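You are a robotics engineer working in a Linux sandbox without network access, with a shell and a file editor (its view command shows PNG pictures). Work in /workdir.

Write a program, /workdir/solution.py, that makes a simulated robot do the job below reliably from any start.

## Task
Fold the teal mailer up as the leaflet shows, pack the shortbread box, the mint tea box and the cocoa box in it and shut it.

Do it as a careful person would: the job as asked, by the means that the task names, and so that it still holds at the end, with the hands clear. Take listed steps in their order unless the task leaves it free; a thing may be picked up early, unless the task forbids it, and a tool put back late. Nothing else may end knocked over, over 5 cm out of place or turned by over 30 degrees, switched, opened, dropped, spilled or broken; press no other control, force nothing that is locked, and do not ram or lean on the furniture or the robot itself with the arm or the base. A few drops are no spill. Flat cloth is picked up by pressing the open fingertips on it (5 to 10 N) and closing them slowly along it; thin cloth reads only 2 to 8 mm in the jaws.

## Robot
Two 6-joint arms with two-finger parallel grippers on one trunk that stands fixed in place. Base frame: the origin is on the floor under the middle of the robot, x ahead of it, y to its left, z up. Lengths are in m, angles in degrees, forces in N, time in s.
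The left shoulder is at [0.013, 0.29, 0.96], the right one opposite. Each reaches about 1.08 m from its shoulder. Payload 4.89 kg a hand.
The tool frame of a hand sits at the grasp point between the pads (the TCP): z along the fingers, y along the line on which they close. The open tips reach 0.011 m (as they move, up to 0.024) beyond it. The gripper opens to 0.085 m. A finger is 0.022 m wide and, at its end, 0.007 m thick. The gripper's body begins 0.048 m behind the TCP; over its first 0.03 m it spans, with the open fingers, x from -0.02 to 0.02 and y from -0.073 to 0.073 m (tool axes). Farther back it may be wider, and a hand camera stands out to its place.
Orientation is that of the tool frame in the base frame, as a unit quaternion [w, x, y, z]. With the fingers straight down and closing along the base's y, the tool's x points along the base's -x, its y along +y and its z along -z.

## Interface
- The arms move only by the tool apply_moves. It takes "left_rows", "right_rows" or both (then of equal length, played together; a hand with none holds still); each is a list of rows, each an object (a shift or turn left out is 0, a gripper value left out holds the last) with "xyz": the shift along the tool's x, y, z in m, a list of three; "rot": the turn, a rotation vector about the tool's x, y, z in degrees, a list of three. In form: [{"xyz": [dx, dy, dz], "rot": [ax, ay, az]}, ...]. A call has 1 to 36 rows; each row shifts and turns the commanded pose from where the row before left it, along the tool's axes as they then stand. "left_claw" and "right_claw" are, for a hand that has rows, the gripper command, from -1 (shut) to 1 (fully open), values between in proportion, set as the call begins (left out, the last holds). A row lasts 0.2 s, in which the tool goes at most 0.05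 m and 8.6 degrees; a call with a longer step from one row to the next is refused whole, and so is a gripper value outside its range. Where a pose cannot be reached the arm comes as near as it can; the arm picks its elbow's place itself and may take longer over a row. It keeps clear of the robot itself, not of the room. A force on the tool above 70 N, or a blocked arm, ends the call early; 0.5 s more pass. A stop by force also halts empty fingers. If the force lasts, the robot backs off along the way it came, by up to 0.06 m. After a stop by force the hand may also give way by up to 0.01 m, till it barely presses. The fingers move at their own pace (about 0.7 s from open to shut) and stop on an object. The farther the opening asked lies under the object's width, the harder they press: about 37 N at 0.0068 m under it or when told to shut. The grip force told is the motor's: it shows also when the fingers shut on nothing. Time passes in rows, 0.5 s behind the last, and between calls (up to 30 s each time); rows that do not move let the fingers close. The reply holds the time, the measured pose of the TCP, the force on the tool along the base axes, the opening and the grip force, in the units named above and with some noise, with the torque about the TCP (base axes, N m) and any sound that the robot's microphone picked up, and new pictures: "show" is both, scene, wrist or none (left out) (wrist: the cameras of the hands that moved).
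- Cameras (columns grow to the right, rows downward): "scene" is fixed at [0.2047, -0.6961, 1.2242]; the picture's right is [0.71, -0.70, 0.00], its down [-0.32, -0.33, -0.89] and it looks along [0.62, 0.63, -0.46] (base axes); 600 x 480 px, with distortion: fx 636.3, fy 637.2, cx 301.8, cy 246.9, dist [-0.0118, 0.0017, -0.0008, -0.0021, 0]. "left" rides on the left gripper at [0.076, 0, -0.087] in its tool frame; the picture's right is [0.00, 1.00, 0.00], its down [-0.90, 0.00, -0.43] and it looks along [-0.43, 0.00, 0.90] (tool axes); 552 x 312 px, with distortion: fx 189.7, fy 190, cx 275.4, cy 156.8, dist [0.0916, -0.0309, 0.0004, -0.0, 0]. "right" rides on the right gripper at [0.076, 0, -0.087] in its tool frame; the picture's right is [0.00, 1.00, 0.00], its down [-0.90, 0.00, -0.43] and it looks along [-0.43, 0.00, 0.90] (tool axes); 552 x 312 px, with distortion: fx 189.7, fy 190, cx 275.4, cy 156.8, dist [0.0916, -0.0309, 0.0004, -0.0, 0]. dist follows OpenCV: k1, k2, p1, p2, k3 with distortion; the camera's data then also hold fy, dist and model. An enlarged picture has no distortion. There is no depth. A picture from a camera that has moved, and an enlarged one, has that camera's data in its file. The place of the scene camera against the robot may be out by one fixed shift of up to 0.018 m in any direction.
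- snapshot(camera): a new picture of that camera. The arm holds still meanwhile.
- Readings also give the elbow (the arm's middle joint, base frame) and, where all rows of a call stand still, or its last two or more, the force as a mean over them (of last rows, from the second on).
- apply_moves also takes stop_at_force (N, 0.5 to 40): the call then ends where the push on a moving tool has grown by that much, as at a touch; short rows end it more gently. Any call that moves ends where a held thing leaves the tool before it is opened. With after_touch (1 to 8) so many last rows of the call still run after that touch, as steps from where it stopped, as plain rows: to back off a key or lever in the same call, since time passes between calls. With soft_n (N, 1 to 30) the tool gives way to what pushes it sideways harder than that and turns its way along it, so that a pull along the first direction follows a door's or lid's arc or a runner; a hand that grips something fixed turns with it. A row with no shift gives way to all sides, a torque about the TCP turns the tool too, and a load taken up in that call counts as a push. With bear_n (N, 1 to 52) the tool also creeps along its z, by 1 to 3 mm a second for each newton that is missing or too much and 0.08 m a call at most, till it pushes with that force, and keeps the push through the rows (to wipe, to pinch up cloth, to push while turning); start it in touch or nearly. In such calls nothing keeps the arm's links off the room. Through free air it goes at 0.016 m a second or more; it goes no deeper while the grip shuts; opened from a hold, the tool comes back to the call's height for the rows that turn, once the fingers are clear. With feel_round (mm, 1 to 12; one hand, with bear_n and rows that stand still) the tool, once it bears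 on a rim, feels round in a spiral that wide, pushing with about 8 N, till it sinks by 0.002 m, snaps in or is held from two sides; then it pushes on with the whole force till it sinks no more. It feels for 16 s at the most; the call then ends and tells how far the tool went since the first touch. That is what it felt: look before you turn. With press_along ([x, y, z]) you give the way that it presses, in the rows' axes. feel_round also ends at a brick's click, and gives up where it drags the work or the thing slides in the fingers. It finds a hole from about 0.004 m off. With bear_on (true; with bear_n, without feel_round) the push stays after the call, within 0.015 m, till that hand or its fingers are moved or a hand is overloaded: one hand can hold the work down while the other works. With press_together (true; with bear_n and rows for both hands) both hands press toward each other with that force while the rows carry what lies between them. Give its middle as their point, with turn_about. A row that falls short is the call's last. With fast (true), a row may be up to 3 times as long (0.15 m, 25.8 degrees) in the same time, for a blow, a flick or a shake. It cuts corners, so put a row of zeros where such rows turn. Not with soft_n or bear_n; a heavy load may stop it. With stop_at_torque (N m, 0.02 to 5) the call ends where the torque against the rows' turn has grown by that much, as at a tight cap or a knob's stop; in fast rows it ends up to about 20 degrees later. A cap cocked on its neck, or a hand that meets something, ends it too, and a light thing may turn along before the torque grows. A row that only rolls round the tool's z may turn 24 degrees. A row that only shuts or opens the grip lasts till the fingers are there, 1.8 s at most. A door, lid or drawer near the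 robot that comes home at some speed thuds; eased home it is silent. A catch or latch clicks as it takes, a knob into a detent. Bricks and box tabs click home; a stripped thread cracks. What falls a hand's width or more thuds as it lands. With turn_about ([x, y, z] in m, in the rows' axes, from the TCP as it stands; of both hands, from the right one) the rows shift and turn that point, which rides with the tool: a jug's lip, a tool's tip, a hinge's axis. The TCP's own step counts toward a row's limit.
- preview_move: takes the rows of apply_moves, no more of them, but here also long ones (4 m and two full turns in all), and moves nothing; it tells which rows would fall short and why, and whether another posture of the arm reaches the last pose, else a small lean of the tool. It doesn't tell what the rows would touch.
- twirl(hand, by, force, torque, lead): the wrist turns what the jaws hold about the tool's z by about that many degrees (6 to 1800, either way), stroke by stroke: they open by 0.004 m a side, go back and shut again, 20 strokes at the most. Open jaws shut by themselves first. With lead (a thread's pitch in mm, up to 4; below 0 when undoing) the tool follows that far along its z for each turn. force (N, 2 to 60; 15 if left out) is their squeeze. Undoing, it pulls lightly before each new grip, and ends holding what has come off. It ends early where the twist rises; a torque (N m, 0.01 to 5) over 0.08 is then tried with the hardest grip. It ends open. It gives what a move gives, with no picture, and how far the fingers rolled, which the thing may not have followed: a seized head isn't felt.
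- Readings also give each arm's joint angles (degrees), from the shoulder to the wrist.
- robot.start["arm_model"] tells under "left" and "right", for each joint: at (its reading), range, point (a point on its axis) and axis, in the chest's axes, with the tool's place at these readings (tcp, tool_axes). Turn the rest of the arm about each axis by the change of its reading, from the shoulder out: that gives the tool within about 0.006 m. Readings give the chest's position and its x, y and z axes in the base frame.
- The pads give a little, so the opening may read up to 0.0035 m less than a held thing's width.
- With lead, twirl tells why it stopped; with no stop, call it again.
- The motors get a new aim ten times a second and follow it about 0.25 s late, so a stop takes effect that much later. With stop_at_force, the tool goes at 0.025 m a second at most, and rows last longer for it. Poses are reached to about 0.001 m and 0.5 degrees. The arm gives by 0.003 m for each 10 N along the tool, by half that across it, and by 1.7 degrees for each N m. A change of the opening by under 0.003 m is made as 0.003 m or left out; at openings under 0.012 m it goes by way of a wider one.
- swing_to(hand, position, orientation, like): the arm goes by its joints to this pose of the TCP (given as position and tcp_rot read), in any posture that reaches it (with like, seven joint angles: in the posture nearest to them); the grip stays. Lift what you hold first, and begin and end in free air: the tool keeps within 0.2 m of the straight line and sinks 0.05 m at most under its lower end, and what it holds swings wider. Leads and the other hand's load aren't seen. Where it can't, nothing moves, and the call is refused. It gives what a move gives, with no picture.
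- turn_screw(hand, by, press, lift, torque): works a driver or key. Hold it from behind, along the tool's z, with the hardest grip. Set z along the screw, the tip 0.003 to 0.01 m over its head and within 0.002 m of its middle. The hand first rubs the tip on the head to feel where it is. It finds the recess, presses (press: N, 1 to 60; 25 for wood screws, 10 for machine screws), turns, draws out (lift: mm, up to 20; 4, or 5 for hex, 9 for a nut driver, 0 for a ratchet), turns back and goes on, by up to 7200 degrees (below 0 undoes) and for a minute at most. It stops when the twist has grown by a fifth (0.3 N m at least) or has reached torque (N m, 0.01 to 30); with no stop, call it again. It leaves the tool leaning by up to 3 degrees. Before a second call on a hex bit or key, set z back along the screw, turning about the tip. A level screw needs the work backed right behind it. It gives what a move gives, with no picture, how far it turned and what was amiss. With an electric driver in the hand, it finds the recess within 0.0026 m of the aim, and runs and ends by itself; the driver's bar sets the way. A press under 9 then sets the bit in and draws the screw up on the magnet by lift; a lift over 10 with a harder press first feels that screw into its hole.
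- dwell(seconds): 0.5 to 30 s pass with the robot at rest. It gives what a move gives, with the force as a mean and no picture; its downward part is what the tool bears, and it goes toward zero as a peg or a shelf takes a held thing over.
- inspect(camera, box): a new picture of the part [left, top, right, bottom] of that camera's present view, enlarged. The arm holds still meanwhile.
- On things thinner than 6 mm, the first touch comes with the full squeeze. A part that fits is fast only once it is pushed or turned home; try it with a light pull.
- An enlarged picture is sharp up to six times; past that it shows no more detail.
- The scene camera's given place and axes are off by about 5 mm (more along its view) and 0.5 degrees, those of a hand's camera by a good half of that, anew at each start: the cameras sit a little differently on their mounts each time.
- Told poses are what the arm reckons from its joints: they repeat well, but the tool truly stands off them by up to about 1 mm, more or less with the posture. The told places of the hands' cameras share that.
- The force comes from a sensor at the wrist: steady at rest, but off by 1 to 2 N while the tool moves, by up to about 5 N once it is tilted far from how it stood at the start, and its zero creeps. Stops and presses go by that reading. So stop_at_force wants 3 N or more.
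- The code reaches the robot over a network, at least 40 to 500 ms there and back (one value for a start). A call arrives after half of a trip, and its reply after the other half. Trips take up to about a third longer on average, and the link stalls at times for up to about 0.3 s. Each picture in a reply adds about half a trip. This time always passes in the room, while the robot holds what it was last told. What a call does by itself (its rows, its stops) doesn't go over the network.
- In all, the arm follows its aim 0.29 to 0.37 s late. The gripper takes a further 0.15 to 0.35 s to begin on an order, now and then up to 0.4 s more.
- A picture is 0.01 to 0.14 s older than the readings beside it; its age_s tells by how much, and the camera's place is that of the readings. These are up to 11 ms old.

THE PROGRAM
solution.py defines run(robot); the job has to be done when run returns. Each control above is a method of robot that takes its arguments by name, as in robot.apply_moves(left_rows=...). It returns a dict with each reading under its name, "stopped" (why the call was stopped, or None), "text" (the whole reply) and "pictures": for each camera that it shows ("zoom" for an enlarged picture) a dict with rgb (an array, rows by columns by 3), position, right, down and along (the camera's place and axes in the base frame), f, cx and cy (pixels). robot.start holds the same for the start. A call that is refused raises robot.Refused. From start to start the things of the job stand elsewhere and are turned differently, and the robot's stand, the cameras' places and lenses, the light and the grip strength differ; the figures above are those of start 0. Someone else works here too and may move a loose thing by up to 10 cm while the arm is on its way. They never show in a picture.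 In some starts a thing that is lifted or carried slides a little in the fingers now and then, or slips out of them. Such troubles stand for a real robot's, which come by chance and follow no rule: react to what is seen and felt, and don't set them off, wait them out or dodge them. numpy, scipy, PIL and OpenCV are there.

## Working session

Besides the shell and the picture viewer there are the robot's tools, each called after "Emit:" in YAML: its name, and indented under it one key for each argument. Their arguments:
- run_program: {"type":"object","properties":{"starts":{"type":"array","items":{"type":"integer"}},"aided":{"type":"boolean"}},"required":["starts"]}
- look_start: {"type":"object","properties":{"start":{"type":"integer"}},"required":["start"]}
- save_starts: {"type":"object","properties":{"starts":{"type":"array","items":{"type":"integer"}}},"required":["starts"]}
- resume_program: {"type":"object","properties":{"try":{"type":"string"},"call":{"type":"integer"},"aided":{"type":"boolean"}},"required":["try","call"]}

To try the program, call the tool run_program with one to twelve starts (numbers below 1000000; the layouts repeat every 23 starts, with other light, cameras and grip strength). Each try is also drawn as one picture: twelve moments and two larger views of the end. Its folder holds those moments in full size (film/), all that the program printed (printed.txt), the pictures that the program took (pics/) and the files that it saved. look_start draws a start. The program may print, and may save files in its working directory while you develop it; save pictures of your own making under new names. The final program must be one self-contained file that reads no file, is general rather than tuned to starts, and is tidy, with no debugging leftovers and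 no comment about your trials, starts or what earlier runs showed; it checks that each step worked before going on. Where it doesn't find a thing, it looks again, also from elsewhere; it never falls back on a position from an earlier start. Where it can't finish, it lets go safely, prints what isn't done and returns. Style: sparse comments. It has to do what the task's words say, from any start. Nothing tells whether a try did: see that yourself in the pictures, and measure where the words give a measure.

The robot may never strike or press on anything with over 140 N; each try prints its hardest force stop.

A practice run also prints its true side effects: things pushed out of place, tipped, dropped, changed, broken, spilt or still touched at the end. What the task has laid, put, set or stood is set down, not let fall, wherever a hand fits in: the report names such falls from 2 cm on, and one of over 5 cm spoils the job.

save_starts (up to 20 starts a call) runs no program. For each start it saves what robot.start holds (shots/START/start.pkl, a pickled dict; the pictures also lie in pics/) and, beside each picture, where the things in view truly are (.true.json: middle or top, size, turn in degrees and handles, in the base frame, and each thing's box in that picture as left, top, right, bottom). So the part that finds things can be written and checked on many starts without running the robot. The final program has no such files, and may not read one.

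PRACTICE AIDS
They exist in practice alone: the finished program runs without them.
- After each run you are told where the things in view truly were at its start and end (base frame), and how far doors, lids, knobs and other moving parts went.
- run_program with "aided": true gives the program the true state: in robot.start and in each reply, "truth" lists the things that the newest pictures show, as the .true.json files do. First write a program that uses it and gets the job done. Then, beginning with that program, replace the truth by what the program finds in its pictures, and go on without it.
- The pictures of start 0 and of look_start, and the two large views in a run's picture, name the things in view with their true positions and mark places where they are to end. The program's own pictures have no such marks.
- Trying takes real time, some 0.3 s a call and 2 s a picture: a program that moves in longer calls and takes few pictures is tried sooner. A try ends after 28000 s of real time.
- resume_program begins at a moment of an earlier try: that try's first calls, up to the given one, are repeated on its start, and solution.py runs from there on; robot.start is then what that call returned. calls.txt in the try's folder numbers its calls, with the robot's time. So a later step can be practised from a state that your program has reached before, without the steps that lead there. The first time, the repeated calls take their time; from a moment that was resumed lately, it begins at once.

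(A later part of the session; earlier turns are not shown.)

```bash
cd /workdir; cat dev/core.py dev/shape.py
```

```text
"""Folds the teal mailer at the table's edge, packs the three boxes and shuts it.

Lengths are in mm, angles in degrees. The mailer's frame has X to the right, Y toward the lid and Z up.
A side is +1 (right) or -1 (left); moves are written for the right side and mirrored.
"""
from itertools import product

import cv2
import numpy as np
from scipy.optimize import least_squares
from scipy.spatial.distance import cdist
from scipy.spatial.transform import Rotation

RIGHT, LEFT = 1, -1
NAME = {RIGHT: 'right', LEFT: 'left'}
X, Y, Z = np.eye(3)
SHUT, OPEN = 0.0, 85.0


class Failed(Exception):
    pass


# ---------------------------------------------------------------- geometry

def sin(a):
    return np.sin(np.radians(a))


def cos(a):
    return np.cos(np.radians(a))


def wrap(a, period=360):
    return (a + period / 2) % period - period / 2


def turn(axis, angle):
    return Rotation.from_rotvec(np.asarray(axis, float) * np.radians(angle)).as_matrix()


def pose(p, R=np.eye(3)):
    T = np.eye(4)
    T[:3, :3], T[:3, 3] = R, p
    return T


def flat_pose(x, y, yaw, z=0.0):
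    return pose((x, y, z), turn(Z, yaw))


def yaw_of(T):
    return np.degrees(np.arctan2(T[1, 0], T[0, 0]))


def apply(T, points):
    return np.asarray(points, float) @ T[:3, :3].T + T[:3, 3]


def shifted(T, dx=0.0, dy=0.0, dz=0.0):
    return pose(T[:3, 3] + (dx, dy, dz), T[:3, :3])


def withdrawn(T, by):
    return T @ pose((0, 0, -by))


def blend(A, B, t):
    spin = Rotation.from_matrix(A[:3, :3].T @ B[:3, :3]).as_rotvec()
    return pose(A[:3, 3] + (B[:3, 3] - A[:3, 3]) * t, A[:3, :3] @ Rotation.from_rotvec(spin * t).as_matrix())


def apart(A, B):
    return np.linalg.norm(A[:3, 3] - B[:3, 3]), np.degrees(Rotation.from_matrix(A[:3, :3].T @ B[:3, :3]).magnitude())


def tip_reach(width):
    return np.interp(width, [0, 22, 45, 66, 85], [24, 23.5, 21.5, 17, 11])


def hand(point, tilt=0.0, heading=90.0, camera=-90.0, width=SHUT, corner=(0, 0)):
    """Tool pose with the fingertips (or a corner of them, in tool x and y) at point.

    The fingers point down with the camera toward the azimuth `camera`, then tilt to point toward `heading`.
    """
    R = turn((sin(heading), -cos(heading), 0), tilt) @ turn(Z, camera) @ np.diag([1.0, -1, -1])
    return pose(np.asarray(point, float) - R @ (*corner, tip_reach(width)), R)


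def mirrored(T, side):
    return np.diag([side, 1.0, 1, 1]) @ T @ np.diag([1.0, side, 1, 1])


# ---------------------------------------------------------------- arms

JOINT_LOW = np.array([-170, -95, 12, -64, 8, -172])
JOINT_HIGH = np.array([170, 110, 160, 270, 170, 172])


def solve_arm(side, T):
    """Joint angles and the points from shoulder to wrist, or None where the pose is out of reach."""
    flip = np.diag([1.0, side, 1])
    R, shoulder = flip @ T[:3, :3] @ flip, np.array([60.0, -420, 960])
    wrist = flip @ T[:3, 3] - 242 * R[:, 2] - shoulder
    q1 = np.degrees(np.arctan2(wrist[1], wrist[0]) - np.arcsin(min(1, 134 / np.hypot(*wrist[:2]))))
    A = turn(Z, q1)
    along, wrist = A.T @ R[:, 2], A.T @ wrist
    q5 = np.degrees(np.arccos(np.clip(along[1], -1, 1)))
    pitch = np.degrees(np.arctan2(-along[0], -along[2]))
    fore = wrist - 100 * np.array([cos(pitch), 0, -sin(pitch)])
    bend = (fore[0] ** 2 + fore[2] ** 2 - 425 ** 2 - 392 ** 2) / (2 * 425 * 392)
    if abs(bend) > 1:
        return None
    q3 = np.degrees(np.arccos(bend))
    q2 = np.degrees(np.arctan2(fore[0], fore[2]) - np.arctan2(392 * sin(q3), 425 + 392 * cos(q3)))
    across = (A @ turn(Y, pitch) @ turn(-X, q5)).T @ R[:, 0]
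    q = np.array([q1, q2, q3, (q2 + q3 - pitch + 76) % 360 - 76, q5, np.degrees(np.arctan2(across[2], -across[0]))])
    if (q < JOINT_LOW).any() or (q > JOINT_HIGH).any():
        return None
    points = np.array([(425 * sin(q2), 7, 425 * cos(q2)), (fore[0], 7, fore[2]), fore, wrist])
    return q, (points @ A.T + shoulder) @ flip


def reaches(side, poses):
    return all(solve_arm(side, T) is not None for T in poses)


def arm_gap(right, left):
    """Least distance between the middle lines of the two arms, from the elbows to the fingertips."""
    chains = [np.vstack([solve_arm(side, T)[1], T[:3, 3]]) for side, T in ((RIGHT, right), (LEFT, left))]
    return cdist(*(np.linspace(chain[:-1], chain[1:], 10).reshape(-1, 3) for chain in chains)).min()


def between(A, B, step=45.0):
    count = max(1, int(np.ceil(max(np.divide(apart(A, B), (step, 8.2))))))
    return [blend(A, B, (k + 1) / count) for k in range(count)]


class Arms:
    def __init__(self, robot):
        self.robot = robot
        self.reply = robot.start
        self.aim = {side: self.measured(side) for side in NAME}

    def read(self, side, what):
        return np.asarray(self.reply[f'{NAME[side]}_{what}'], float)

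    def measured(self, side):
        return pose(self.read(side, 'position') * 1000, Rotation.from_quat(np.roll(self.read(side, 'tcp_rot'), -1)).as_matrix())

    def width(self, side):
        return float(self.read(side, 'grip_width')) * 1000

    def force(self, side):
        return self.read(side, 'ft_force')

    def holds(self, side):
        return self.read(side, 'grasp_force') > 6

    def plan(self, paths, step, rest):
        track = {side: [self.aim[side]] for side in paths}
        for i in range(max(map(len, paths.values()))):
            legs = {side: (track[side][-1], path[min(i, len(path) - 1)]) for side, path in paths.items()}
            count = max(1, *(int(np.ceil(max(np.divide(apart(*leg), (step, 8.2))) - 1e-6)) for leg in legs.values()))
            for side, leg in legs.items():
                track[side] += [blend(*leg, (k + 1) / count) for k in range(count)]
        return {side: poses + poses[-1:] * rest for side, poses in track.items()}

    def move(self, paths, widths=None, step=45.0, rest=0, **options):
        """Plays the paths (lists of poses by side) together; returns True where a call was stopped."""
        track = self.plan(paths, step, rest)
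        for side, poses in track.items():
            if not reaches(side, poses[1:]):
                raise Failed(f'the {NAME[side]} hand cannot reach {poses[-1][:3, 3].round()}')
        total = len(next(iter(track.values()))) - 1
        for first in range(0, total, 36):
            last, call = min(first + 36, total), dict(options)
            for side, poses in track.items():
                steps = [np.linalg.inv(poses[i]) @ poses[i + 1] for i in range(first, last)]
                call[NAME[side] + '_rows'] = [{'xyz': (D[:3, 3] / 1000).tolist(),
                                               'rot': Rotation.from_matrix(D[:3, :3]).as_rotvec(degrees=True).tolist()} for D in steps]
                if widths and side in widths and first == 0:
                    call[NAME[side] + '_claw'] = float(np.clip(widths[side] / 42.5 - 1, -1, 1))
            self.reply = self.robot.apply_moves(**call)
            stopped = bool(self.reply['stopped']) or 'out of reach' in self.reply['text']
            for side in track:
                adrift = apart(track[side][last], self.measured(side))[0] > 2 and np.linalg.norm(self.force(side)) < 6
                self.aim[side] = self.measured(side) if stopped or adrift or 'bear_n' in options else track[side][last]
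            if stopped:
                return True
        return False

    def go(self, paths, widths=None, **options):
        if self.move(paths, widths, **options) and 'held thing' in (self.reply['stopped'] or ''):
            self.move({side: path[-1:] for side, path in paths.items()}, **options)
        elif self.reply['stopped'] or 'out of reach' in self.reply['text']:
            raise Failed(self.reply['stopped'] or next(line for line in self.reply['text'].splitlines() if 'out of reach' in line))

    def grip(self, side, width):
        self.move({side: [self.aim[side]]}, {side: width}, rest=2)

    def bear(self, side, force):
        """Presses straight down and keeps pressing while the other hand works."""
        down = self.aim[side][:3, :3].T @ -Z
        self.move({side: [self.aim[side]]}, rest=4, bear_n=force, bear_on=True, press_along=down.tolist())

    def dwell(self, seconds):
        self.reply = self.robot.dwell(seconds=seconds)



# ---------------------------------------------------------------- shapes

TABLE_Z, CARD = 740.0, 3.0
WALL_Y, SIDE_X, TOP_X, EAR_X, WING_X = 58.9, 93.2, 152.2, 89.8, 82.0
LID_Z, LID_LENGTH, RIM_Z = 60.5, 114.3, 62.0
FRONT, BACK = -1, 1
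BOXES = {'shortbread': (80, 45, 30), 'mint tea': (75, 45, 36), 'cocoa': (60, 42, 34)}


def rectangle(left, right, near, far):
    return [(left, near), (right, near), (right, far), (left, far)]


def outline(corners, spacing=5.0):
    corners = np.c_[corners, np.zeros(len(corners))]
    return np.vstack([a + np.outer((np.arange(count) + 0.5) / count, b - a) for a, b in zip(corners, np.roll(corners, -1, 0))
                      for count in [int(np.linalg.norm(b - a) / spacing) + 1]])


def blank_panels():
    """Parent, a point on the crease, crease axis and corners of each panel of the flat blank."""
    flap = [(77.5, 232.2), (77.5, 263), (75.8, 271.4), (71, 278.5), (63.9, 283.3), (55.5, 285)]
    ear = [(90, 61.5), (142, 61.5), (145, 65), (145, 100), (120, 113.5), (90, 116)]
    wing = [(82, 226.5), (132, 208), (132, 169), (123, 153), (115, 141), (108, 134), (97, 125.5), (90, 123), (82, 121.5)]
    panels = {'floor': (None, (0, 0), X, rectangle(-SIDE_X, SIDE_X, -WALL_Y, WALL_Y)),
              'front': ('floor', (0, -WALL_Y), -X, rectangle(-90, 90, -117.3, -WALL_Y)),
              'back': ('floor', (0, WALL_Y), X, rectangle(-90, 90, WALL_Y, 117.9)),
              'lid': ('back', (0, 117.9), X, rectangle(-82.5, 82.5, 117.9, 232.2)),
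              'flap': ('lid', (0, 232.2), X, flap + [(-x, y) for x, y in flap[::-1]])}
    for side in NAME:
        for name, parent, crease, corners in (
                (('ear', side, FRONT), 'front', EAR_X, np.multiply(ear, (1, -1))), (('ear', side, BACK), 'back', EAR_X, ear),
                (('wing', side), 'lid', WING_X, wing),
                (('outer', side), 'floor', SIDE_X, rectangle(SIDE_X, TOP_X, -60.3, 60.3)),
                (('top', side), ('outer', side), TOP_X, rectangle(TOP_X, 159.1, -56, 56)),
                (('inner', side), ('top', side), 159.1, [(159.1, -56), (217, -53), (217, 53), (159.1, 56)])):
            panels[name] = (parent, (side * crease, 0), -side * Y, np.multiply(corners, (side, 1)))
    return panels


PANELS = blank_panels()
OUTLINES = {name: outline(panel[3]) for name, panel in PANELS.items()}
BLANK = np.vstack(list(OUTLINES.values()))


class Shape:
    """Flat faces on the table, of which the first so many show clearly. The values are x, y, yaw and any crease angles."""
    half_thickness, clear = 0.0, None

    @property
    def frame(self):
        return flat_pose(*self.values[:3], TABLE_Z)

    def faces(self, eye):
        """Outline of each face in the base frame, on the side that is turned to the eye."""
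        return [apply(T, points) + T[:3, 2] * self.half_thickness * np.sign(T[:3, 2] @ (eye - T[:3, 3])) for T, points in self.placed()]


class Mailer(Shape):
    colour, half_thickness = 'teal', CARD / 2

    def __init__(self, x, y, yaw):
        self.values, self.creases = np.array([x, y, yaw], float), []

    def angle(self, name):
        return self.values[3 + self.creases.index(name)] if name in self.creases else 0.0

    def expect(self, name, angle):
        if name not in self.creases:
            self.creases.append(name)
            self.values = np.append(self.values, 0.0)
        self.values[3 + self.creases.index(name)] = angle

    def placed(self):
        poses = {None: shifted(self.frame, dz=CARD / 2)}
        for name, (parent, crease, axis, _) in PANELS.items():
            poses[name] = poses[parent]
            if name in self.creases:
                R, point = turn(axis, self.angle(name)), np.array([*crease, 0])
                poses[name] = poses[parent] @ pose(point - R @ point, R)
        return [(poses[name], OUTLINES[name]) for name in PANELS]


class Box(Shape):
    clear = 1

    def __init__(self, name, size, x, y, yaw=0.0):
        self.colour, self.size, self.values = name, np.array(size, float), np.array([x, y, yaw], float)
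        self.sides = []
        for axis in range(3):
            R = np.roll(np.eye(3), axis, 0)
            a, b, c = R.T @ self.size / 2
            self.sides += [(pose(R[:, 2] * c * end + Z * size[2] / 2, R), outline(rectangle(-a, a, -b, b), 3)) for end in (1, -1)]

    def placed(self):
        frame = self.frame
        return [(frame @ T, points) for T, points in self.sides]

    def footprint(self):
        return apply(*self.placed()[0])[:, :2]
```

```bash
cd /workdir; cat dev/see.py dev/eyes.py
```

```text
# ---------------------------------------------------------------- seeing

CELL = 4.0
GRID = np.stack(np.meshgrid(np.arange(280, 1320, CELL), np.arange(-780, 620, CELL), indexing='ij'), -1)
OPEN_FINGER = np.array([(0, 165), (270, 165), (215, 80), (135, 48), (92, 16), (56, 16), (56, 60), (70, 112), (0, 112)])
MOUNT_SPREAD = np.array([3, 3, 3, 0.35, 0.35, 0.35])


def cell_of(points):
    return (np.asarray(points)[..., :2] - GRID[0, 0]) / CELL


def lookup(image, uv):
    uv = np.nan_to_num(uv, nan=-9).astype(np.float32)
    return cv2.remap(image.astype(np.float32), uv.reshape(len(uv), -1, 2), None, cv2.INTER_LINEAR).reshape(uv.shape[:-1])


def filled(size, polygons):
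    image = np.zeros(size, np.uint8)
    for polygon in polygons:
        polygon = polygon[np.isfinite(polygon).all(1)]
        if len(polygon) > 2:
            cv2.fillPoly(image, [np.round(np.clip(polygon, -5000, 5000) * 16).astype(np.int32)], 1, shift=4)
    return image


class View:
    """A hand camera's picture. The mount is that camera's offset from its told pose, shared by all its pictures."""

    def __init__(self, picture, mount):
        self.lens, self.mount = picture, mount
        self.told = pose(np.asarray(picture['position']) * 1000, np.column_stack([picture[axis] for axis in ('right', 'down', 'along')]))
        rgb = np.asarray(picture['rgb'], np.float32)
        hue, saturation, value = cv2.split(cv2.cvtColor(rgb / 255, cv2.COLOR_RGB2HSV))

        def hues(middle, spread, least=0.28, darkest=0.2):
            return (np.abs(wrap(hue - middle)) < spread) & (saturation > least) & (value > darkest)

        self.seen = filled(hue.shape, [OPEN_FINGER * (side, 1) + (picture['cx'], picture['cy']) for side in NAME]) == 0
        self.seen[:2] = self.seen[-2:] = self.seen[:, :2] = self.seen[:, -2:] = False
        self.mask = {'teal': hues(175, 32, darkest=0.11), 'wood': hues(36, 17), 'shortbread': hues(0, 13, 0.4),
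                     'mint tea': hues(103, 38, 0.3), 'cocoa': hues(295, 42, 0.22, 0.15)}
        self.greenness = rgb @ np.float32([-0.57, 1, -0.43]) / 50

    def camera(self):
        return self.told @ pose(self.mount[:3], turn(self.mount[3:], 1))

    def project(self, points):
        local = apply(np.linalg.inv(self.camera()), points)
        x, y = np.moveaxis(local[..., :2] / np.where(local[..., 2:] > 10, local[..., 2:], np.nan), -1, 0)
        k1, k2, p1, p2, k3 = self.lens.get('dist', np.zeros(5))
        r2 = np.minimum(x * x + y * y, 3.2)
        scale = 1 + k1 * r2 + k2 * r2 ** 2 + k3 * r2 ** 3
        return np.stack([self.lens['cx'] + self.lens['f'] * (x * scale + 2 * p1 * x * y + p2 * (r2 + 2 * x * x)),
                         self.lens['cy'] + self.lens.get('fy', self.lens['f']) * (y * scale + 2 * p2 * x * y + p1 * (r2 + 2 * y * y))], -1)

    def overhead(self, image, height=0.0):
        """The image laid out on the grid, as if everything in it were at that height."""
        return lookup(image * self.seen, self.project(np.dstack([GRID, np.full(GRID.shape[:2], TABLE_Z + height)])))

    def solid(self, colour):
        return self.mask[colour] if colour not in BOXES else ~self.mask['wood'] & ~self.mask['teal']

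    def edges(self, shape, reach):
        """Pairs outline points on the shape's silhouette with the nearby edge: indices, edge points, normals, number tried."""
        drawn = [self.project(face) for face in shape.faces(self.told[:3, 3])]
        uv = np.vstack(drawn[:shape.clear])
        tangent = np.vstack([np.roll(face, -1, 0) - np.roll(face, 1, 0) for face in drawn[:shape.clear]])
        normal = tangent[:, ::-1] * (1, -1) / (np.linalg.norm(tangent, axis=1, keepdims=True) + 1e-9)
        body = filled(self.seen.shape, drawn)
        ahead, behind = (lookup(body, uv + normal * d) for d in (2, -2))
        normal *= np.sign(behind - ahead)[:, None]
        steps = np.arange(-reach - 2, reach + 2.1, 0.5)
        lines = uv[:, None] + normal[:, None] * steps[:, None]
        tried = np.flatnonzero((np.abs(behind - ahead) > 0.9) & (lookup(self.seen, lines).min(1) > 0.9))
        if not len(tried):
            return tried, uv[tried], normal[tried], 0
        solid = lookup(self.solid(shape.colour), lines[tried])
        level = lookup(self.greenness, lines[tried]) if shape.colour == 'teal' else solid
        drop = (level[:, 2:-6] - level[:, 6:-2]) * (solid[:, :-8] > 0.5) * (solid[:, 8:] < 0.5)
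        best = np.argmax(drop / (1 + (steps[4:-4] / reach) ** 2), 1)
        near = best[:, None] + np.arange(8)
        slope = np.maximum(np.take_along_axis(level[:, :-1] - level[:, 1:], near, 1), 0) ** 2
        offset = (slope * (steps[near] + 0.25)).sum(1) / (slope.sum(1) + 1e-9)
        found = drop.max(1) > 0.2
        index = tried[found]
        return index, uv[index] + normal[index] * offset[found, None], normal[index], len(tried)


def search(shape, views, yaws, span):
    """Moves the shape to where its shadows from the cameras cover most of its colour and least of the background."""
    evidence = [view.overhead(np.where(view.mask[shape.colour], 1.0, np.where(view.solid(shape.colour), 0.5, -0.7))) for view in views]
    border, best, start = int(span / CELL), (-np.inf,), shape.values[:3].copy()
    for yaw in yaws:
        shape.values[2], score = start[2] + yaw, 0
        for view, image in zip(views, evidence):
            eye = view.camera()[:3, 3]
            cast = [cell_of(eye + (face - eye) * (eye[2] - TABLE_Z) / np.maximum(eye[2] - face[:, 2:], 20))[:, ::-1] for face in shape.faces(eye)]
            shadow = filled(image.shape, cast) + 2 * filled(image.shape, cast[:shape.clear])
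            left, top, width, height = cv2.boundingRect(shadow)
            if width:
                window = np.pad(image, border)[top:top + height + 2 * border, left:left + width + 2 * border]
                score = score + cv2.matchTemplate(window, shadow[top:top + height, left:left + width].astype(np.float32), cv2.TM_CCORR)
        if np.ndim(score) and score.max() > best[0]:
            best = (score.max(), *((np.array(np.unravel_index(score.argmax(), score.shape)) - border) * CELL), yaw)
    shape.values[:3] = start + (best[1:] or 0)


def fit(shape, views, mounts=(), reaches=(7, 4, 2.5, 2)):
    """Fits the shape, and any camera mounts given, to the edges seen. Returns the share of its outline that matches."""
    count = len(shape.values)
    prior = np.r_[shape.values, np.zeros(6 * len(mounts))]
    spread = np.r_[20, 20, 10, np.full(count - 3, 4.0), np.tile(MOUNT_SPREAD / 3, len(mounts))]

    def errors(values):
        shape.values = values[:count].copy()
        for mount, part in zip(mounts, values[count:].reshape(-1, 6)):
            mount[:] = part
        misses = [((view.project(np.vstack(shape.faces(view.told[:3, 3]))[index]) - points) * normals).sum(1)
                  for view, (index, points, normals, _) in zip(views, pairs)]
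        return np.nan_to_num(np.concatenate(misses))

    values = np.concatenate([shape.values, *mounts])
    for reach in reaches:
        pairs = [view.edges(shape, reach) for view in views]
        for _ in range(3):
            miss = errors(values)
            slopes = np.column_stack([(errors(values + step) - miss) / 0.05 for step in np.eye(len(values)) * 0.05])
            weighted = slopes.T / (1 + (miss / (reach / 3)) ** 2) ** 2
            values = values - np.linalg.solve(weighted @ slopes + np.diag(spread ** -2), weighted @ miss + (values - prior) / spread ** 2)
        miss = errors(values)
    return (np.abs(miss) < 1.2).sum() / max(sum(pair[3] for pair in pairs), 30)


def densest(views, colour, height, size):
    """Where most of a colour is seen within a square of that size, or None."""
    window = (int(size / CELL),) * 2
    amount, seen = (cv2.blur(sum(view.overhead(image(view), height) for view in views), window) for image in (lambda v: v.mask[colour], lambda v: 1.0))
    share = amount / np.maximum(seen, 1)
    return GRID[np.unravel_index(share.argmax(), share.shape)] if share.max() > 0.12 else None


def find_blank(views):
    middle = densest(views, 'teal', CARD, 240)
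    if middle is None:
        return None
    mailer = Mailer(*middle, 0)
    search(mailer, views, np.arange(-180, 180, 4), 160)
    return mailer


def find_box(name, views, near=None):
    """Tries the box on each of its faces, the usual one first."""
    middle = densest(views, name, 25, 48) if near is None else near
    if middle is None:
        return None
    length, width, height = BOXES[name]
    best, found = 0.45, None
    for size, handicap in (((length, width, height), 0), ((length, height, width), 0.1), ((width, height, length), 0.1)):
        box = Box(name, size, *middle)
        search(box, views, np.arange(0, 180, 10), 48)
        quality = fit(box, views, reaches=(8, 5, 3, 2)) - handicap
        if quality > best:
            best, found = quality, box
            box.quality = quality
        if best > 0.75:
            break
    return found


def find_table_edge(views):
    """Returns the near edge as the line x = slope * y + offset."""
    points = []
    for view in views:
        wood, other = view.overhead(view.mask['wood']), view.overhead(~view.mask['wood'] & ~view.mask['teal'])
        for column in np.flatnonzero(np.abs(GRID[0, :, 1] + 50) < 400):
            row = np.argmax(cv2.blur(wood[:, column], (1, 5), anchor=(0, 0)) > 0.9)
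            if row > 8 and other[row - 6:row - 3, column].min() > 0.9 and GRID[row, 0, 0] < view.told[0, 3] + 30:
                points.append((GRID[0, column, 1], GRID[row, 0, 0] + CELL * (2.5 - wood[row - 3:row + 3, column].sum())))
    if len(points) < 40:
        return None
    y, x = np.transpose(points)
    return least_squares(lambda line: np.polyval(line, y) - x, [0, np.median(x)], loss='cauchy').x


MIDDLE_Y = -40.0
TABLE_EDGE_Y = -34.0
HAND_CAMERA = np.array([76.0, 0, -87])


def gaze(eye, target):
    """Tool pose with the hand camera at eye and the target in clear view above the fingers."""
    dx, dy, dz = np.subtract(target, eye)
    heading = np.degrees(np.arctan2(dy, dx))
    R = hand(eye, np.degrees(np.arctan2(np.hypot(dx, dy), -dz)) - 17, heading, heading + 180)[:3, :3]
    return pose(eye - R @ HAND_CAMERA, R)


STANDBY = hand((230, -90, 170))
WATCH = [gaze((210, -170, 300), (0, 30, 40)), gaze((260, -90, 400), (0, 40, 40))]


class Eyes:
    """Keeps track of the mailer, the boxes and the free table."""

    def __init__(self, arms):
        self.arms = arms
        self.mounts = {side: np.zeros(6) for side in NAME}
        self.mailer, self.boxes = None, {}

    def look(self, paths):
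        self.arms.go(paths, dict.fromkeys(paths, OPEN), rest=2)
        return [View(self.arms.robot.snapshot(camera=NAME[side])['pictures'][NAME[side]], self.mounts[side]) for side in paths]

    def overview(self, sides, attempt=0):
        out = 240 + 45 * attempt
        return [view for x, z in ((610, 320), (780, 280))
                for view in self.look({side: [hand((x, MIDDLE_Y - side * out, TABLE_Z + z), 12, 0, camera=180)] for side in sides})]

    def survey(self):
        """Finds the blank and the table's edge. The blank's known outline also calibrates the two cameras."""
        for attempt in range(3):
            views = self.overview(NAME, attempt)
            self.mailer = find_blank(views)
            if self.mailer is None:
                continue
            x, y, _ = np.clip(apply(self.mailer.frame, (0, 50, 0)), (730, -160, 0), (770, 60, 0))
            views += self.look({side: [hand((x, y - side * 170, TABLE_Z + 210), camera=-90 * side)] for side in NAME})
            fit(self.mailer, views)
            quality, edge = fit(self.mailer, views, list(self.mounts.values())), find_table_edge(views)
            self.note('survey', quality, edge)
            if quality > 0.85 and edge is not None:
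                break
        else:
            raise Failed('the flat mailer or the edge of the table was not found')
        yaw = -90 - np.degrees(np.arctan(edge[0]))
        self.station = flat_pose(np.polyval(edge, MIDDLE_Y), MIDDLE_Y, yaw, TABLE_Z) @ pose((0, -TABLE_EDGE_Y, 0))
        self.map_room(views)
        for name in BOXES:
            self.find(name, views)

    def map_room(self, views):
        """Distance from each grid cell to the leaflet, the table's far and side edges or anything not seen."""
        wood = np.max([view.overhead(view.mask['wood']) for view in views], 0) > 0.7
        blank = filled(wood.shape, [cell_of(face)[:, ::-1] for face in self.mailer.faces(Z)]) > 0
        near = GRID[..., 0] < self.station[0, 3]
        blocked = cv2.morphologyEx((~wood & ~blank & ~near).astype(np.uint8), cv2.MORPH_OPEN, np.ones((15, 15), np.uint8))
        self.room_map = cv2.distanceTransform(1 - blocked, cv2.DIST_L2, 5) * CELL

    def room(self, points):
        return lookup(self.room_map, cell_of(np.atleast_2d(points))[:, ::-1])

    def find(self, name, views=()):
        box = find_box(name, views) if views else None
        for attempt in range(3):
            if box is None:
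                box = find_box(name, self.overview(NAME, attempt))
        if box is None:
            raise Failed(f'the {name} box was not found')
        self.boxes[name] = box
        self.note(name)
        return box

    def locate(self):
        """Measures the mailer's place and crease angles."""
        expected = self.mailer.values.copy()
        for T in WATCH:
            views = self.look({side: [self.station @ mirrored(T, side)] for side in NAME})
            for span, turned in ((0, 0), (140, 32)):
                self.mailer.values = expected.copy()
                if span:
                    search(self.mailer, views, np.arange(-turned, turned + 1, 4), span)
                quality = fit(self.mailer, views, reaches=(12, 7, 4, 2.5, 2))
                self.note('locate', quality)
                if quality > 0.7:
                    return views
        raise Failed('the mailer was not found where and how it should be')
```

```bash
cd /workdir; cat dev/port.py dev/dbg.py dev/t1.py dev/t2.py dev/t3.py
```

```text
# ---------------------------------------------------------------- carrying

SQUEEZE = 2.5
PIVOT = np.array([0.0, 50, 0])
WORK_AREA = np.mgrid[-325:326:25, -50:326:25, 0:1].reshape(3, -1).T
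NOOKS = {'front': (145, -60.3, FRONT), 'back': (145, 60.3, BACK), 'flap': (77.5, 232.2, BACK)}


def gripper_points(width):
    tip, half = tip_reach(width), width / 2
    corners = [(11, half + y, tip - z) for y in (0, 13) for z in (0, 12, 24, 36)] + [(14, half + 31, tip - 41), (15, 74, -70), (53, 20, -83)]
    return np.array([(a * x, b * y, z) for x, y, z in corners for a in (-1, 1) for b in (-1, 1)] + [(97, y, z) for y in (-14, 14) for z in (-83, -115)])


def side_of(box):
    return RIGHT if box.values[1] < MIDDLE_Y else LEFT


class Porter:
    def __init__(self, arms, eyes):
        self.arms, self.eyes = arms, eyes

    def clearance(self, T, width, name):
        """How far the gripper stays from the table, the other boxes and the leaflet, which leans back."""
        points = apply(T, gripper_points(width))
        height = points[:, 2] - TABLE_Z
        gaps = [height + 8, self.eyes.room(points) + 0.3 * height - 10]
        for other in self.eyes.boxes.values():
            if other.colour != name:
                outside = np.abs(apply(np.linalg.inv(other.frame), points) - Z * other.size / 2) - other.size / 2
                gaps.append(outside.max(1))
        return np.min(gaps)

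    def grasps(self, box, axes=(1, 0), tilts=(0, 12, 24, 36, -12, -24, -36, -48), depth=24.0):
        """Reachable, clear grips as (pose in the box's frame, width), best first. The jaws close along one of the axes."""
        found = []
        for axis in axes:
            width = box.size[axis]
            for camera in (90 * (1 - axis), 90 * (1 - axis) + 180):
                for tilt in tilts:
                    G = hand((0, 0, box.size[2] - depth + 11 * abs(sin(tilt))), tilt, camera + 180, camera, width)
                    G[:2, 3] = 0
                    T, side = box.frame @ G, side_of(box)
                    path = [shifted(T, dx=12), shifted(T, dz=45), *between(self.eyes.station @ mirrored(STANDBY, side), withdrawn(T, 85))]
                    clear = min(self.clearance(withdrawn(T, by), min(width + 22, OPEN), box.colour) for by in (0, 25, 85))
                    if clear > 2 and reaches(side, path):
                        found.append((abs(tilt) + 25 * (width > 50) + 40 * (width > 76) + T[0, 0] * 10 - 4 * min(clear, 12), G, width))
        return [grasp[1:] for grasp in sorted(found, key=lambda grasp: grasp[0])]

    def pick(self, name, **choice):
        """Looks at the box from just above, then grips it gently. Returns the hand, its pose in the box's frame and the width."""
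        for _ in range(6):
            box = self.eyes.boxes[name]
            side, options = side_of(box), self.grasps(box, **choice)
            if not options:
                return None
            G, width = options[0]
            hover = withdrawn(box.frame @ G, 85)
            seen = find_box(name, self.eyes.look({side: self.way(side, hover)}), box.values[:2])
            if seen is None:
                self.eyes.find(name)
                continue
            seen.values[2] = box.values[2] + wrap(seen.values[2] - box.values[2], 180)
            self.eyes.boxes[name] = seen
            self.eyes.note(name)
            if max(apart(seen.frame, box.frame)) > 8 or (seen.size != box.size).any():
                continue
            T = seen.frame @ G
            self.arms.go({side: [withdrawn(T, 45)]}, {side: min(width + 22, OPEN)}, rest=1)
            if not self.arms.move({side: [T]}, stop_at_force=8):
                self.arms.grip(side, width - SQUEEZE)
                self.eyes.note('gripped', self.arms.width(side), self.arms.read(side, 'grasp_force'))
                if self.arms.holds(side):
                    return side, G, width
            self.release(side, width + 22)
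        raise Failed(f'the {name} box could not be gripped')

    def way(self, side, T):
        """The straight way to a pose, or by way of the standby pose where the wrist cannot turn that way round."""
        return [T] if reaches(side, between(self.arms.aim[side], T)) else [self.eyes.station @ mirrored(STANDBY, side), T]

    def set_down(self, side, T):
        """Lowers the held box until it stands. Returns how much too high that was."""
        self.arms.move({side: [shifted(T, dz=-4)]}, step=2, stop_at_force=4)
        self.eyes.note('set down', self.arms.aim[side][2, 3] - T[2, 3], self.arms.width(side), self.arms.read(side, 'grasp_force'))
        return self.arms.aim[side][2, 3] - T[2, 3]

    def release(self, side, width, by=70):
        self.arms.grip(side, min(width, OPEN))
        self.arms.go({side: [withdrawn(self.arms.aim[side], by)]})

    def free_spots(self, box, busy):
        """The box moved to each place that is out of the way and within easy reach, nearest first."""
        side, others = side_of(box), [other.values[:2] for other in self.eyes.boxes.values() if other is not box]
        spots = apply(self.eyes.station, np.mgrid[380:541:20, 40:281:20, 0:1].reshape(3, -1).T * (side, 1, 1))[:, :2]
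        spare = np.min([cdist(spots, busy).min(1) - 70, cdist(spots, others).min(1) - 125, self.eyes.room(spots) - 65], 0)
        cost = 0.3 * np.linalg.norm(spots - box.values[:2], axis=1) - 3 * np.minimum(spare, 10)
        return [Box(box.colour, box.size, *spots[i], box.values[2] + yaw) for i in np.argsort(cost) if spare[i] > -15 for yaw in (0, 45, -45)]

    def put_aside(self, name, busy):
        for _ in range(5):
            box = self.eyes.boxes[name]
            if cdist(box.footprint(), busy).min() > 20 and self.grasps(box, **PACKING_GRIP[name]):
                return
            held = self.pick(name)
            if held is None:
                raise Failed(f'the {name} box is out of reach')
            side, G, width = held
            box, start = self.eyes.boxes[name], self.arms.aim[side]
            for spot in self.free_spots(box, busy):
                T = spot.frame @ G
                if reaches(side, between(shifted(start, dz=45), shifted(T, dz=45))) and self.clearance(T, width + 22, name) > 8 \
                        and self.grasps(spot, **PACKING_GRIP[name]):
                    break
            else:
                self.release(side, width + 22)
                raise Failed(f'there is no room to put the {name} box aside')
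            others = [other.values[:2] for other in self.eyes.boxes.values() if other is not box]
            lift = 18 if cdist(np.linspace(box.values[:2], spot.values[:2], 30), others).min() > 105 else 44
            if not self.arms.move({side: [shifted(start, dz=lift), shifted(T, dz=lift), shifted(T, dz=14)]}, step=20):
                self.set_down(side, T)
                spot.values[:2] = (self.arms.aim[side] @ np.linalg.inv(G))[:2, 3]
                self.eyes.boxes[name] = spot
                self.release(side, width + 22, 85)
            else:
                self.release(side, OPEN, 60)
                self.eyes.find(name)
        raise Failed(f'the {name} box could not be put aside')

    # ------------------------------------------------------------ the flat blank

    def route(self):
        """Poses of the blank: clear of the leaflet first, then round, then out to the table's edge."""
        start, goal = (T @ pose(PIVOT) for T in (self.eyes.mailer.frame, self.eyes.station))
        stops = [start, goal]
        if apart(start, goal)[1] > 8:
            stops[1:1] = [pose(shifted(goal, dx=25)[:3, 3], T[:3, :3]) for T in stops]
        poses = [start]
        for A, B in zip(stops, stops[1:]):
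            count = int(max(np.divide(apart(A, B), (12, 3)))) + 1
            poses += [blend(A, B, (k + 1) / count) for k in range(count)]
        return [T @ pose(-PIVOT) for T in poses]

    def clear_way(self):
        busy = np.vstack([apply(T, BLANK[::5] * 1.04) for T in self.route()] + [apply(self.eyes.station, WORK_AREA)])[:, :2]
        for name in sorted(BOXES, key=lambda name: self.eyes.boxes[name].values[0]):
            self.put_aside(name, busy)

    def cages(self, route):
        """Pairs of fingers in opposite nooks of the blank, each with the number of poses of the route that it can follow."""
        def finger(side, nook, half):
            x, y, end = NOOKS[nook]
            camera = 90 * round((-135 * side - yaw_of(route[0]) - np.clip(turned / 2, -50, 50)) / 90)
            size = (7, 11) if camera % 180 else (11, 7)
            return lambda gap, z: hand((half * (x + gap + size[0]), y + end * (gap + size[1]), z), camera=camera)

        turned = wrap(yaw_of(route[-1]) - yaw_of(route[0]))
        for half, far, side in product(NAME, ('back', 'flap'), NAME):
            fingers = {side: finger(side, 'front', half), -side: finger(-side, far, -half)}
            count = 0
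            for T in route:
                right, left = (T @ fingers[side](12, 0) for side in (RIGHT, LEFT))
                if not (reaches(RIGHT, [right, shifted(right, dz=80)]) and reaches(LEFT, [left, shifted(left, dz=80)]) and arm_gap(right, left) > 150
                        and left[1, 3] - right[1, 3] > 170 and self.eyes.room([right[:3, 3], left[:3, 3]]).min() > 25):
                    break
                count += 1
            yield count + 0.5 * (far == 'back') + 0.25 * (half * turned > 0), fingers

    def slide_blank(self):
        """Two shut grippers cage the blank by its edges and slide it, square, over the table's edge."""
        for _ in range(8):
            off = np.linalg.inv(self.eyes.station) @ self.eyes.mailer.frame
            if abs(off[0, 3]) < 12 and abs(off[1, 3]) + 3 * abs(yaw_of(off)) < 5:
                return
            self.clear_way()
            route = self.route()
            count, fingers = max(self.cages(route), key=lambda cage: cage[0])
            if count < 2:
                raise Failed('the flat mailer cannot be reached with both hands')
            route = route[:int(count)]
            self.eyes.note('cage', count, len(self.route()))
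            self.arms.go({side: self.way(side, route[0] @ f(9, 80))[-2:] for side, f in fingers.items()}, dict.fromkeys(NAME, SHUT))
            self.arms.go({side: [route[0] @ f(9, 15)] for side, f in fingers.items()})
            self.arms.move({side: [route[0] @ f(9, -1.5)] for side, f in fingers.items()}, step=3, rest=1, stop_at_force=12)
            felt = {side: self.arms.measured(side)[2, 3] - tip_reach(SHUT) - TABLE_Z for side in NAME}
            self.eyes.note('felt', felt, self.arms.force(RIGHT), self.arms.force(LEFT))
            if max(felt.values()) < 1.7:
                self.arms.move({side: [T @ f(1.3, max(felt[side], -0.5) + 0.8) for T in route] for side, f in fingers.items()}, stop_at_force=15)
                self.eyes.note('slid', self.arms.force(RIGHT), self.arms.force(LEFT), self.arms.reply['stopped'])
                T = self.arms.aim[RIGHT] @ np.linalg.inv(fingers[RIGHT](1.3, 0))
                self.eyes.mailer.values[:3] = *T[:2, 3], yaw_of(T)
            self.arms.go({side: [self.eyes.mailer.frame @ f(5, z) for z in (4, 80)] for side, f in fingers.items()})
            self.eyes.locate()
        raise Failed("the flat mailer could not be brought to the table's edge")


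PACKING_GRIP = {'shortbread': dict(axes=[1], tilts=[0], depth=12), 'mint tea': dict(axes=[1], tilts=[0], depth=17), 'cocoa': dict(axes=[0], tilts=[0], depth=15)}

import pickle
_log = open('log.txt', 'w')
TR = {}
def log(*a):
    _log.write(' '.join(str(x) for x in a) + '\n'); _log.flush()
def truth(reply):
    for t in reply.get('truth') or []: TR[t['name'].replace('teal mailer ', '')] = t
def true_frame():
    m = TR['teal mailer']; return flat_pose(m['centre'][0] * 1000, m['centre'][1] * 1000, m['yaw'], 740)
SHORT = lambda n: ''.join(w[0] for w in n.split())
LOOK = True; HIDE = []
def note(self, tag):
    a = self.arms; sur = 'OPT' in globals()
    extra = [l for l in a.reply['text'].split('\n') if l and not l.startswith(('time_s', 'left_', 'right_', 'chest', 'left joints', 'right joints'))]
    if sur: truth(a.reply)
    elif LOOK:
        for t in TR.values(): t['old'] = 1
        truth(a.robot.snapshot(camera='scene'))
    D = np.linalg.inv(self.frame) @ true_frame() if 'teal mailer' in TR else np.eye(4)
    R = self.frame[:3, :3].T
    log(f"{a.reply['time_s']:6.1f} {tag:11s}", 'off', D[:2, 3].round(), round(yaw_of(D), 1), 'tilt', TR.get('teal mailer', {}).get('tilt'), '|', *[f"{SHORT(k)}{'?' if 'old' in t else '='}{t['now']:.0f}" for k, t in sorted(TR.items()) if abs(t.get('now', 0)) > 1.5 and not (HIDE and SHORT(k) in HIDE)],
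        '| L', (R @ a.force(LEFT)).round(), round(a.width(LEFT)), 'R', (R @ a.force(RIGHT)).round(), round(a.width(RIGHT)), *extra, a.robot.touched() if sur else '')
Folder.note = note

def aided_drag(a, goal, side=RIGHT):
    G = hand((0, 30, CARD), width=OPEN)
    for it in range(6):
        M = true_frame(); d = apart(M, goal); log('drag', M[:2, 3], yaw_of(M))
        if d[0] < 2.5 and d[1] < 1.5: break
        aim = blend(M, goal, 1.2)
        a.go({side: [shifted(M @ G, dz=30), shifted(M @ G, dz=2)]}, {side: OPEN})
        a.go({side: [shifted(M @ G, dz=-3)]}, step=2)
        a.go({side: [shifted(aim @ G, dz=-3)]}, step=20)
        a.go({side: [shifted(aim @ G, dz=30)]}, show='wrist'); truth(a.reply)

def relocate(self):
    a = self.arms
    truth(a.reply if 'OPT' in globals() else a.robot.snapshot(camera='scene'))
    self.frame = true_frame()
Folder.relocate = relocate


SHOTS = []
def keep(tag, reply):
    truth(reply)
    for name, p in reply['pictures'].items():
        SHOTS.append(dict(tag=tag, name=name, pic=p, reply={k: v for k, v in reply.items() if k not in ('pictures', 'arm_model')}, truth={k: dict(v) for k, v in TR.items()}))
    pickle.dump(SHOTS, open('shots.pkl', 'wb'))

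def f1(x): return str(np.round(x, 2).tolist() if isinstance(x, (np.ndarray, float, np.floating)) else {k: round(float(v), 2) for k, v in x.items()} if isinstance(x, dict) else x)
LONG = {'front': 'front wall', 'back': 'back wall', 'lid': 'lid', 'flap': 'tuck flap', 'ear': 'ear', 'wing': 'lid wing', 'outer': 'outer wall', 'top': 'wall top', 'inner': 'inner wall'}
def long_name(c): return LONG[c] if isinstance(c, str) else ' '.join([NAME[c[1]]] + [{-1: 'front', 1: 'back'}[e] for e in c[2:]] + [LONG[c[0]]])
def eyes_note(self, tag, *more):
    out = []
    if tag in BOXES:
        b = self.boxes[tag]; t = TR.get(tag + ' box'); out = [b.values, 'h', b.size[2], 'q', getattr(b, 'quality', None)]
        if t: out += ['err', np.r_[b.values[:2] - np.array(t['centre'][:2]) * 1e3, wrap(b.values[2] - t['yaw'], 180)].round(1)]
    if tag in ('survey', 'locate'):
        m = self.mailer; t = TR.get('teal mailer'); out = [m.values[:3].round(1)]
        if t: out += ['err', np.r_[m.values[:2] - np.array(t['centre'][:2]) * 1e3, wrap(m.values[2] - t['yaw'])].round(1)]
        out += [f"{SHORT(long_name(c))}={m.angle(c):.0f}" + (f"/{TR[long_name(c)]['now']:.0f}{'?' * ('old' in TR[long_name(c)])}" if long_name(c) in TR else '') for c in m.creases]
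    log(f"{self.arms.reply['time_s']:6.1f} {tag:11s}", *map(f1, out), *map(f1, more))
Eyes.note = eyes_note
def eyes_look(self, paths):
    self.arms.go(paths, dict.fromkeys(paths, OPEN), rest=2); views = []
    for t in TR.values(): t['old'] = 1
    for side in paths:
        r = self.arms.robot.snapshot(camera=NAME[side]); truth(r); views.append(View(r['pictures'][NAME[side]], self.mounts[side]))
        SHOTS.append(dict(name=NAME[side], pic=r['pictures'][NAME[side]], t=r['time_s'], mount=self.mounts[side], truth={k: dict(v) for k, v in TR.items()},
            mailer=self.mailer and (self.mailer.values.copy(), list(self.mailer.creases))))
    pickle.dump(SHOTS, open('shots.pkl', 'wb'))
    return views
Eyes.look = eyes_look
def run(robot):
    a = Arms(robot); f = Folder(a, None); f.relocate()
    f.both([STANDBY], [STANDBY])
    f.back_wall(); f.relocate(); f.front_wall(); f.let_go(LEFT)
    for side in (RIGHT, LEFT):
        f.relocate(); f.hold_floor(-side); f.ear(side, -1); f.ear(side, 1); f.go(side, [STANDBY]); f.let_go(-side)
    for side in (LEFT, RIGHT):
        f.relocate(); f.crease_top(side); f.both([STANDBY], [STANDBY])
    f.relocate(); f.hold_ears(RIGHT); f.lean_lid(LEFT); f.lift(LEFT, SIDE_X, 45, 70); f.roll_side(LEFT); f.let_go(RIGHT, 30)
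    f.lift(RIGHT, SIDE_X, 45, 70); f.roll_side(RIGHT); f.let_go(LEFT, 30); f.seat(LEFT); f.let_go(RIGHT, 30); f.seat(RIGHT); f.let_go(LEFT); f.let_go(RIGHT)
    f.note('end')
HIDE = "lbe lfe liw low lwt rbe rfe riw row rwt".split()
def run(robot):
    a = Arms(robot); f = Folder(a, None); f.relocate()
    f.both([STANDBY], [STANDBY])
    f.hold_tray(LEFT); f.tuck_flap(RIGHT, 19); f.wing(RIGHT, 19); f.let_go(LEFT)
    f.hold_tray(RIGHT); f.wing(LEFT, 19); f.let_go(RIGHT)
    f.hold_rim(LEFT); f.shut(RIGHT, 19); f.let_go(RIGHT); f.let_go(LEFT)
    f.note('end')
def run(robot):
    a = Arms(robot); truth(robot.start)
    def snap(tag, sides=(RIGHT, LEFT)):
        for s in sides: keep(tag, robot.snapshot(camera=NAME[s]))
    a.go({s: [hand((610, -50 - 240 * s, 1060), 12, 0, camera=180)] for s in NAME}, {RIGHT: SHUT, LEFT: OPEN}); snap('over')
    c = apply(true_frame(), (0, 50, 0)); c[0] = min(c[0], 800)
    a.go({s: [hand(c + (-20, -170 * s, 200), camera=-90 * s)] for s in NAME}, {RIGHT: SHUT, LEFT: SHUT}); snap('side')
    a.go({s: [hand(c + (20, -150 * s, 170), camera=180)] for s in NAME}); snap('near')
    for n in ('shortbread box', 'cocoa box', 'mint tea box'):
        t = TR[n]; p = np.array(t['centre']) * 1000; s = RIGHT if p[1] < -50 else LEFT
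        for tilt in (0, 15, 30, 45):
            T = hand((p[0] + 10 - tilt * 2.2, p[1], 740 + 100), tilt, 0, camera=180, width=OPEN)
            if solve_arm(s, shifted(T, dx=15)) is not None: break
        a.go({s: [T]}, {s: OPEN}); snap(n, [s])
        a.go({s: [hand((650, -50 - 300 * s, 950), camera=180)]})
```

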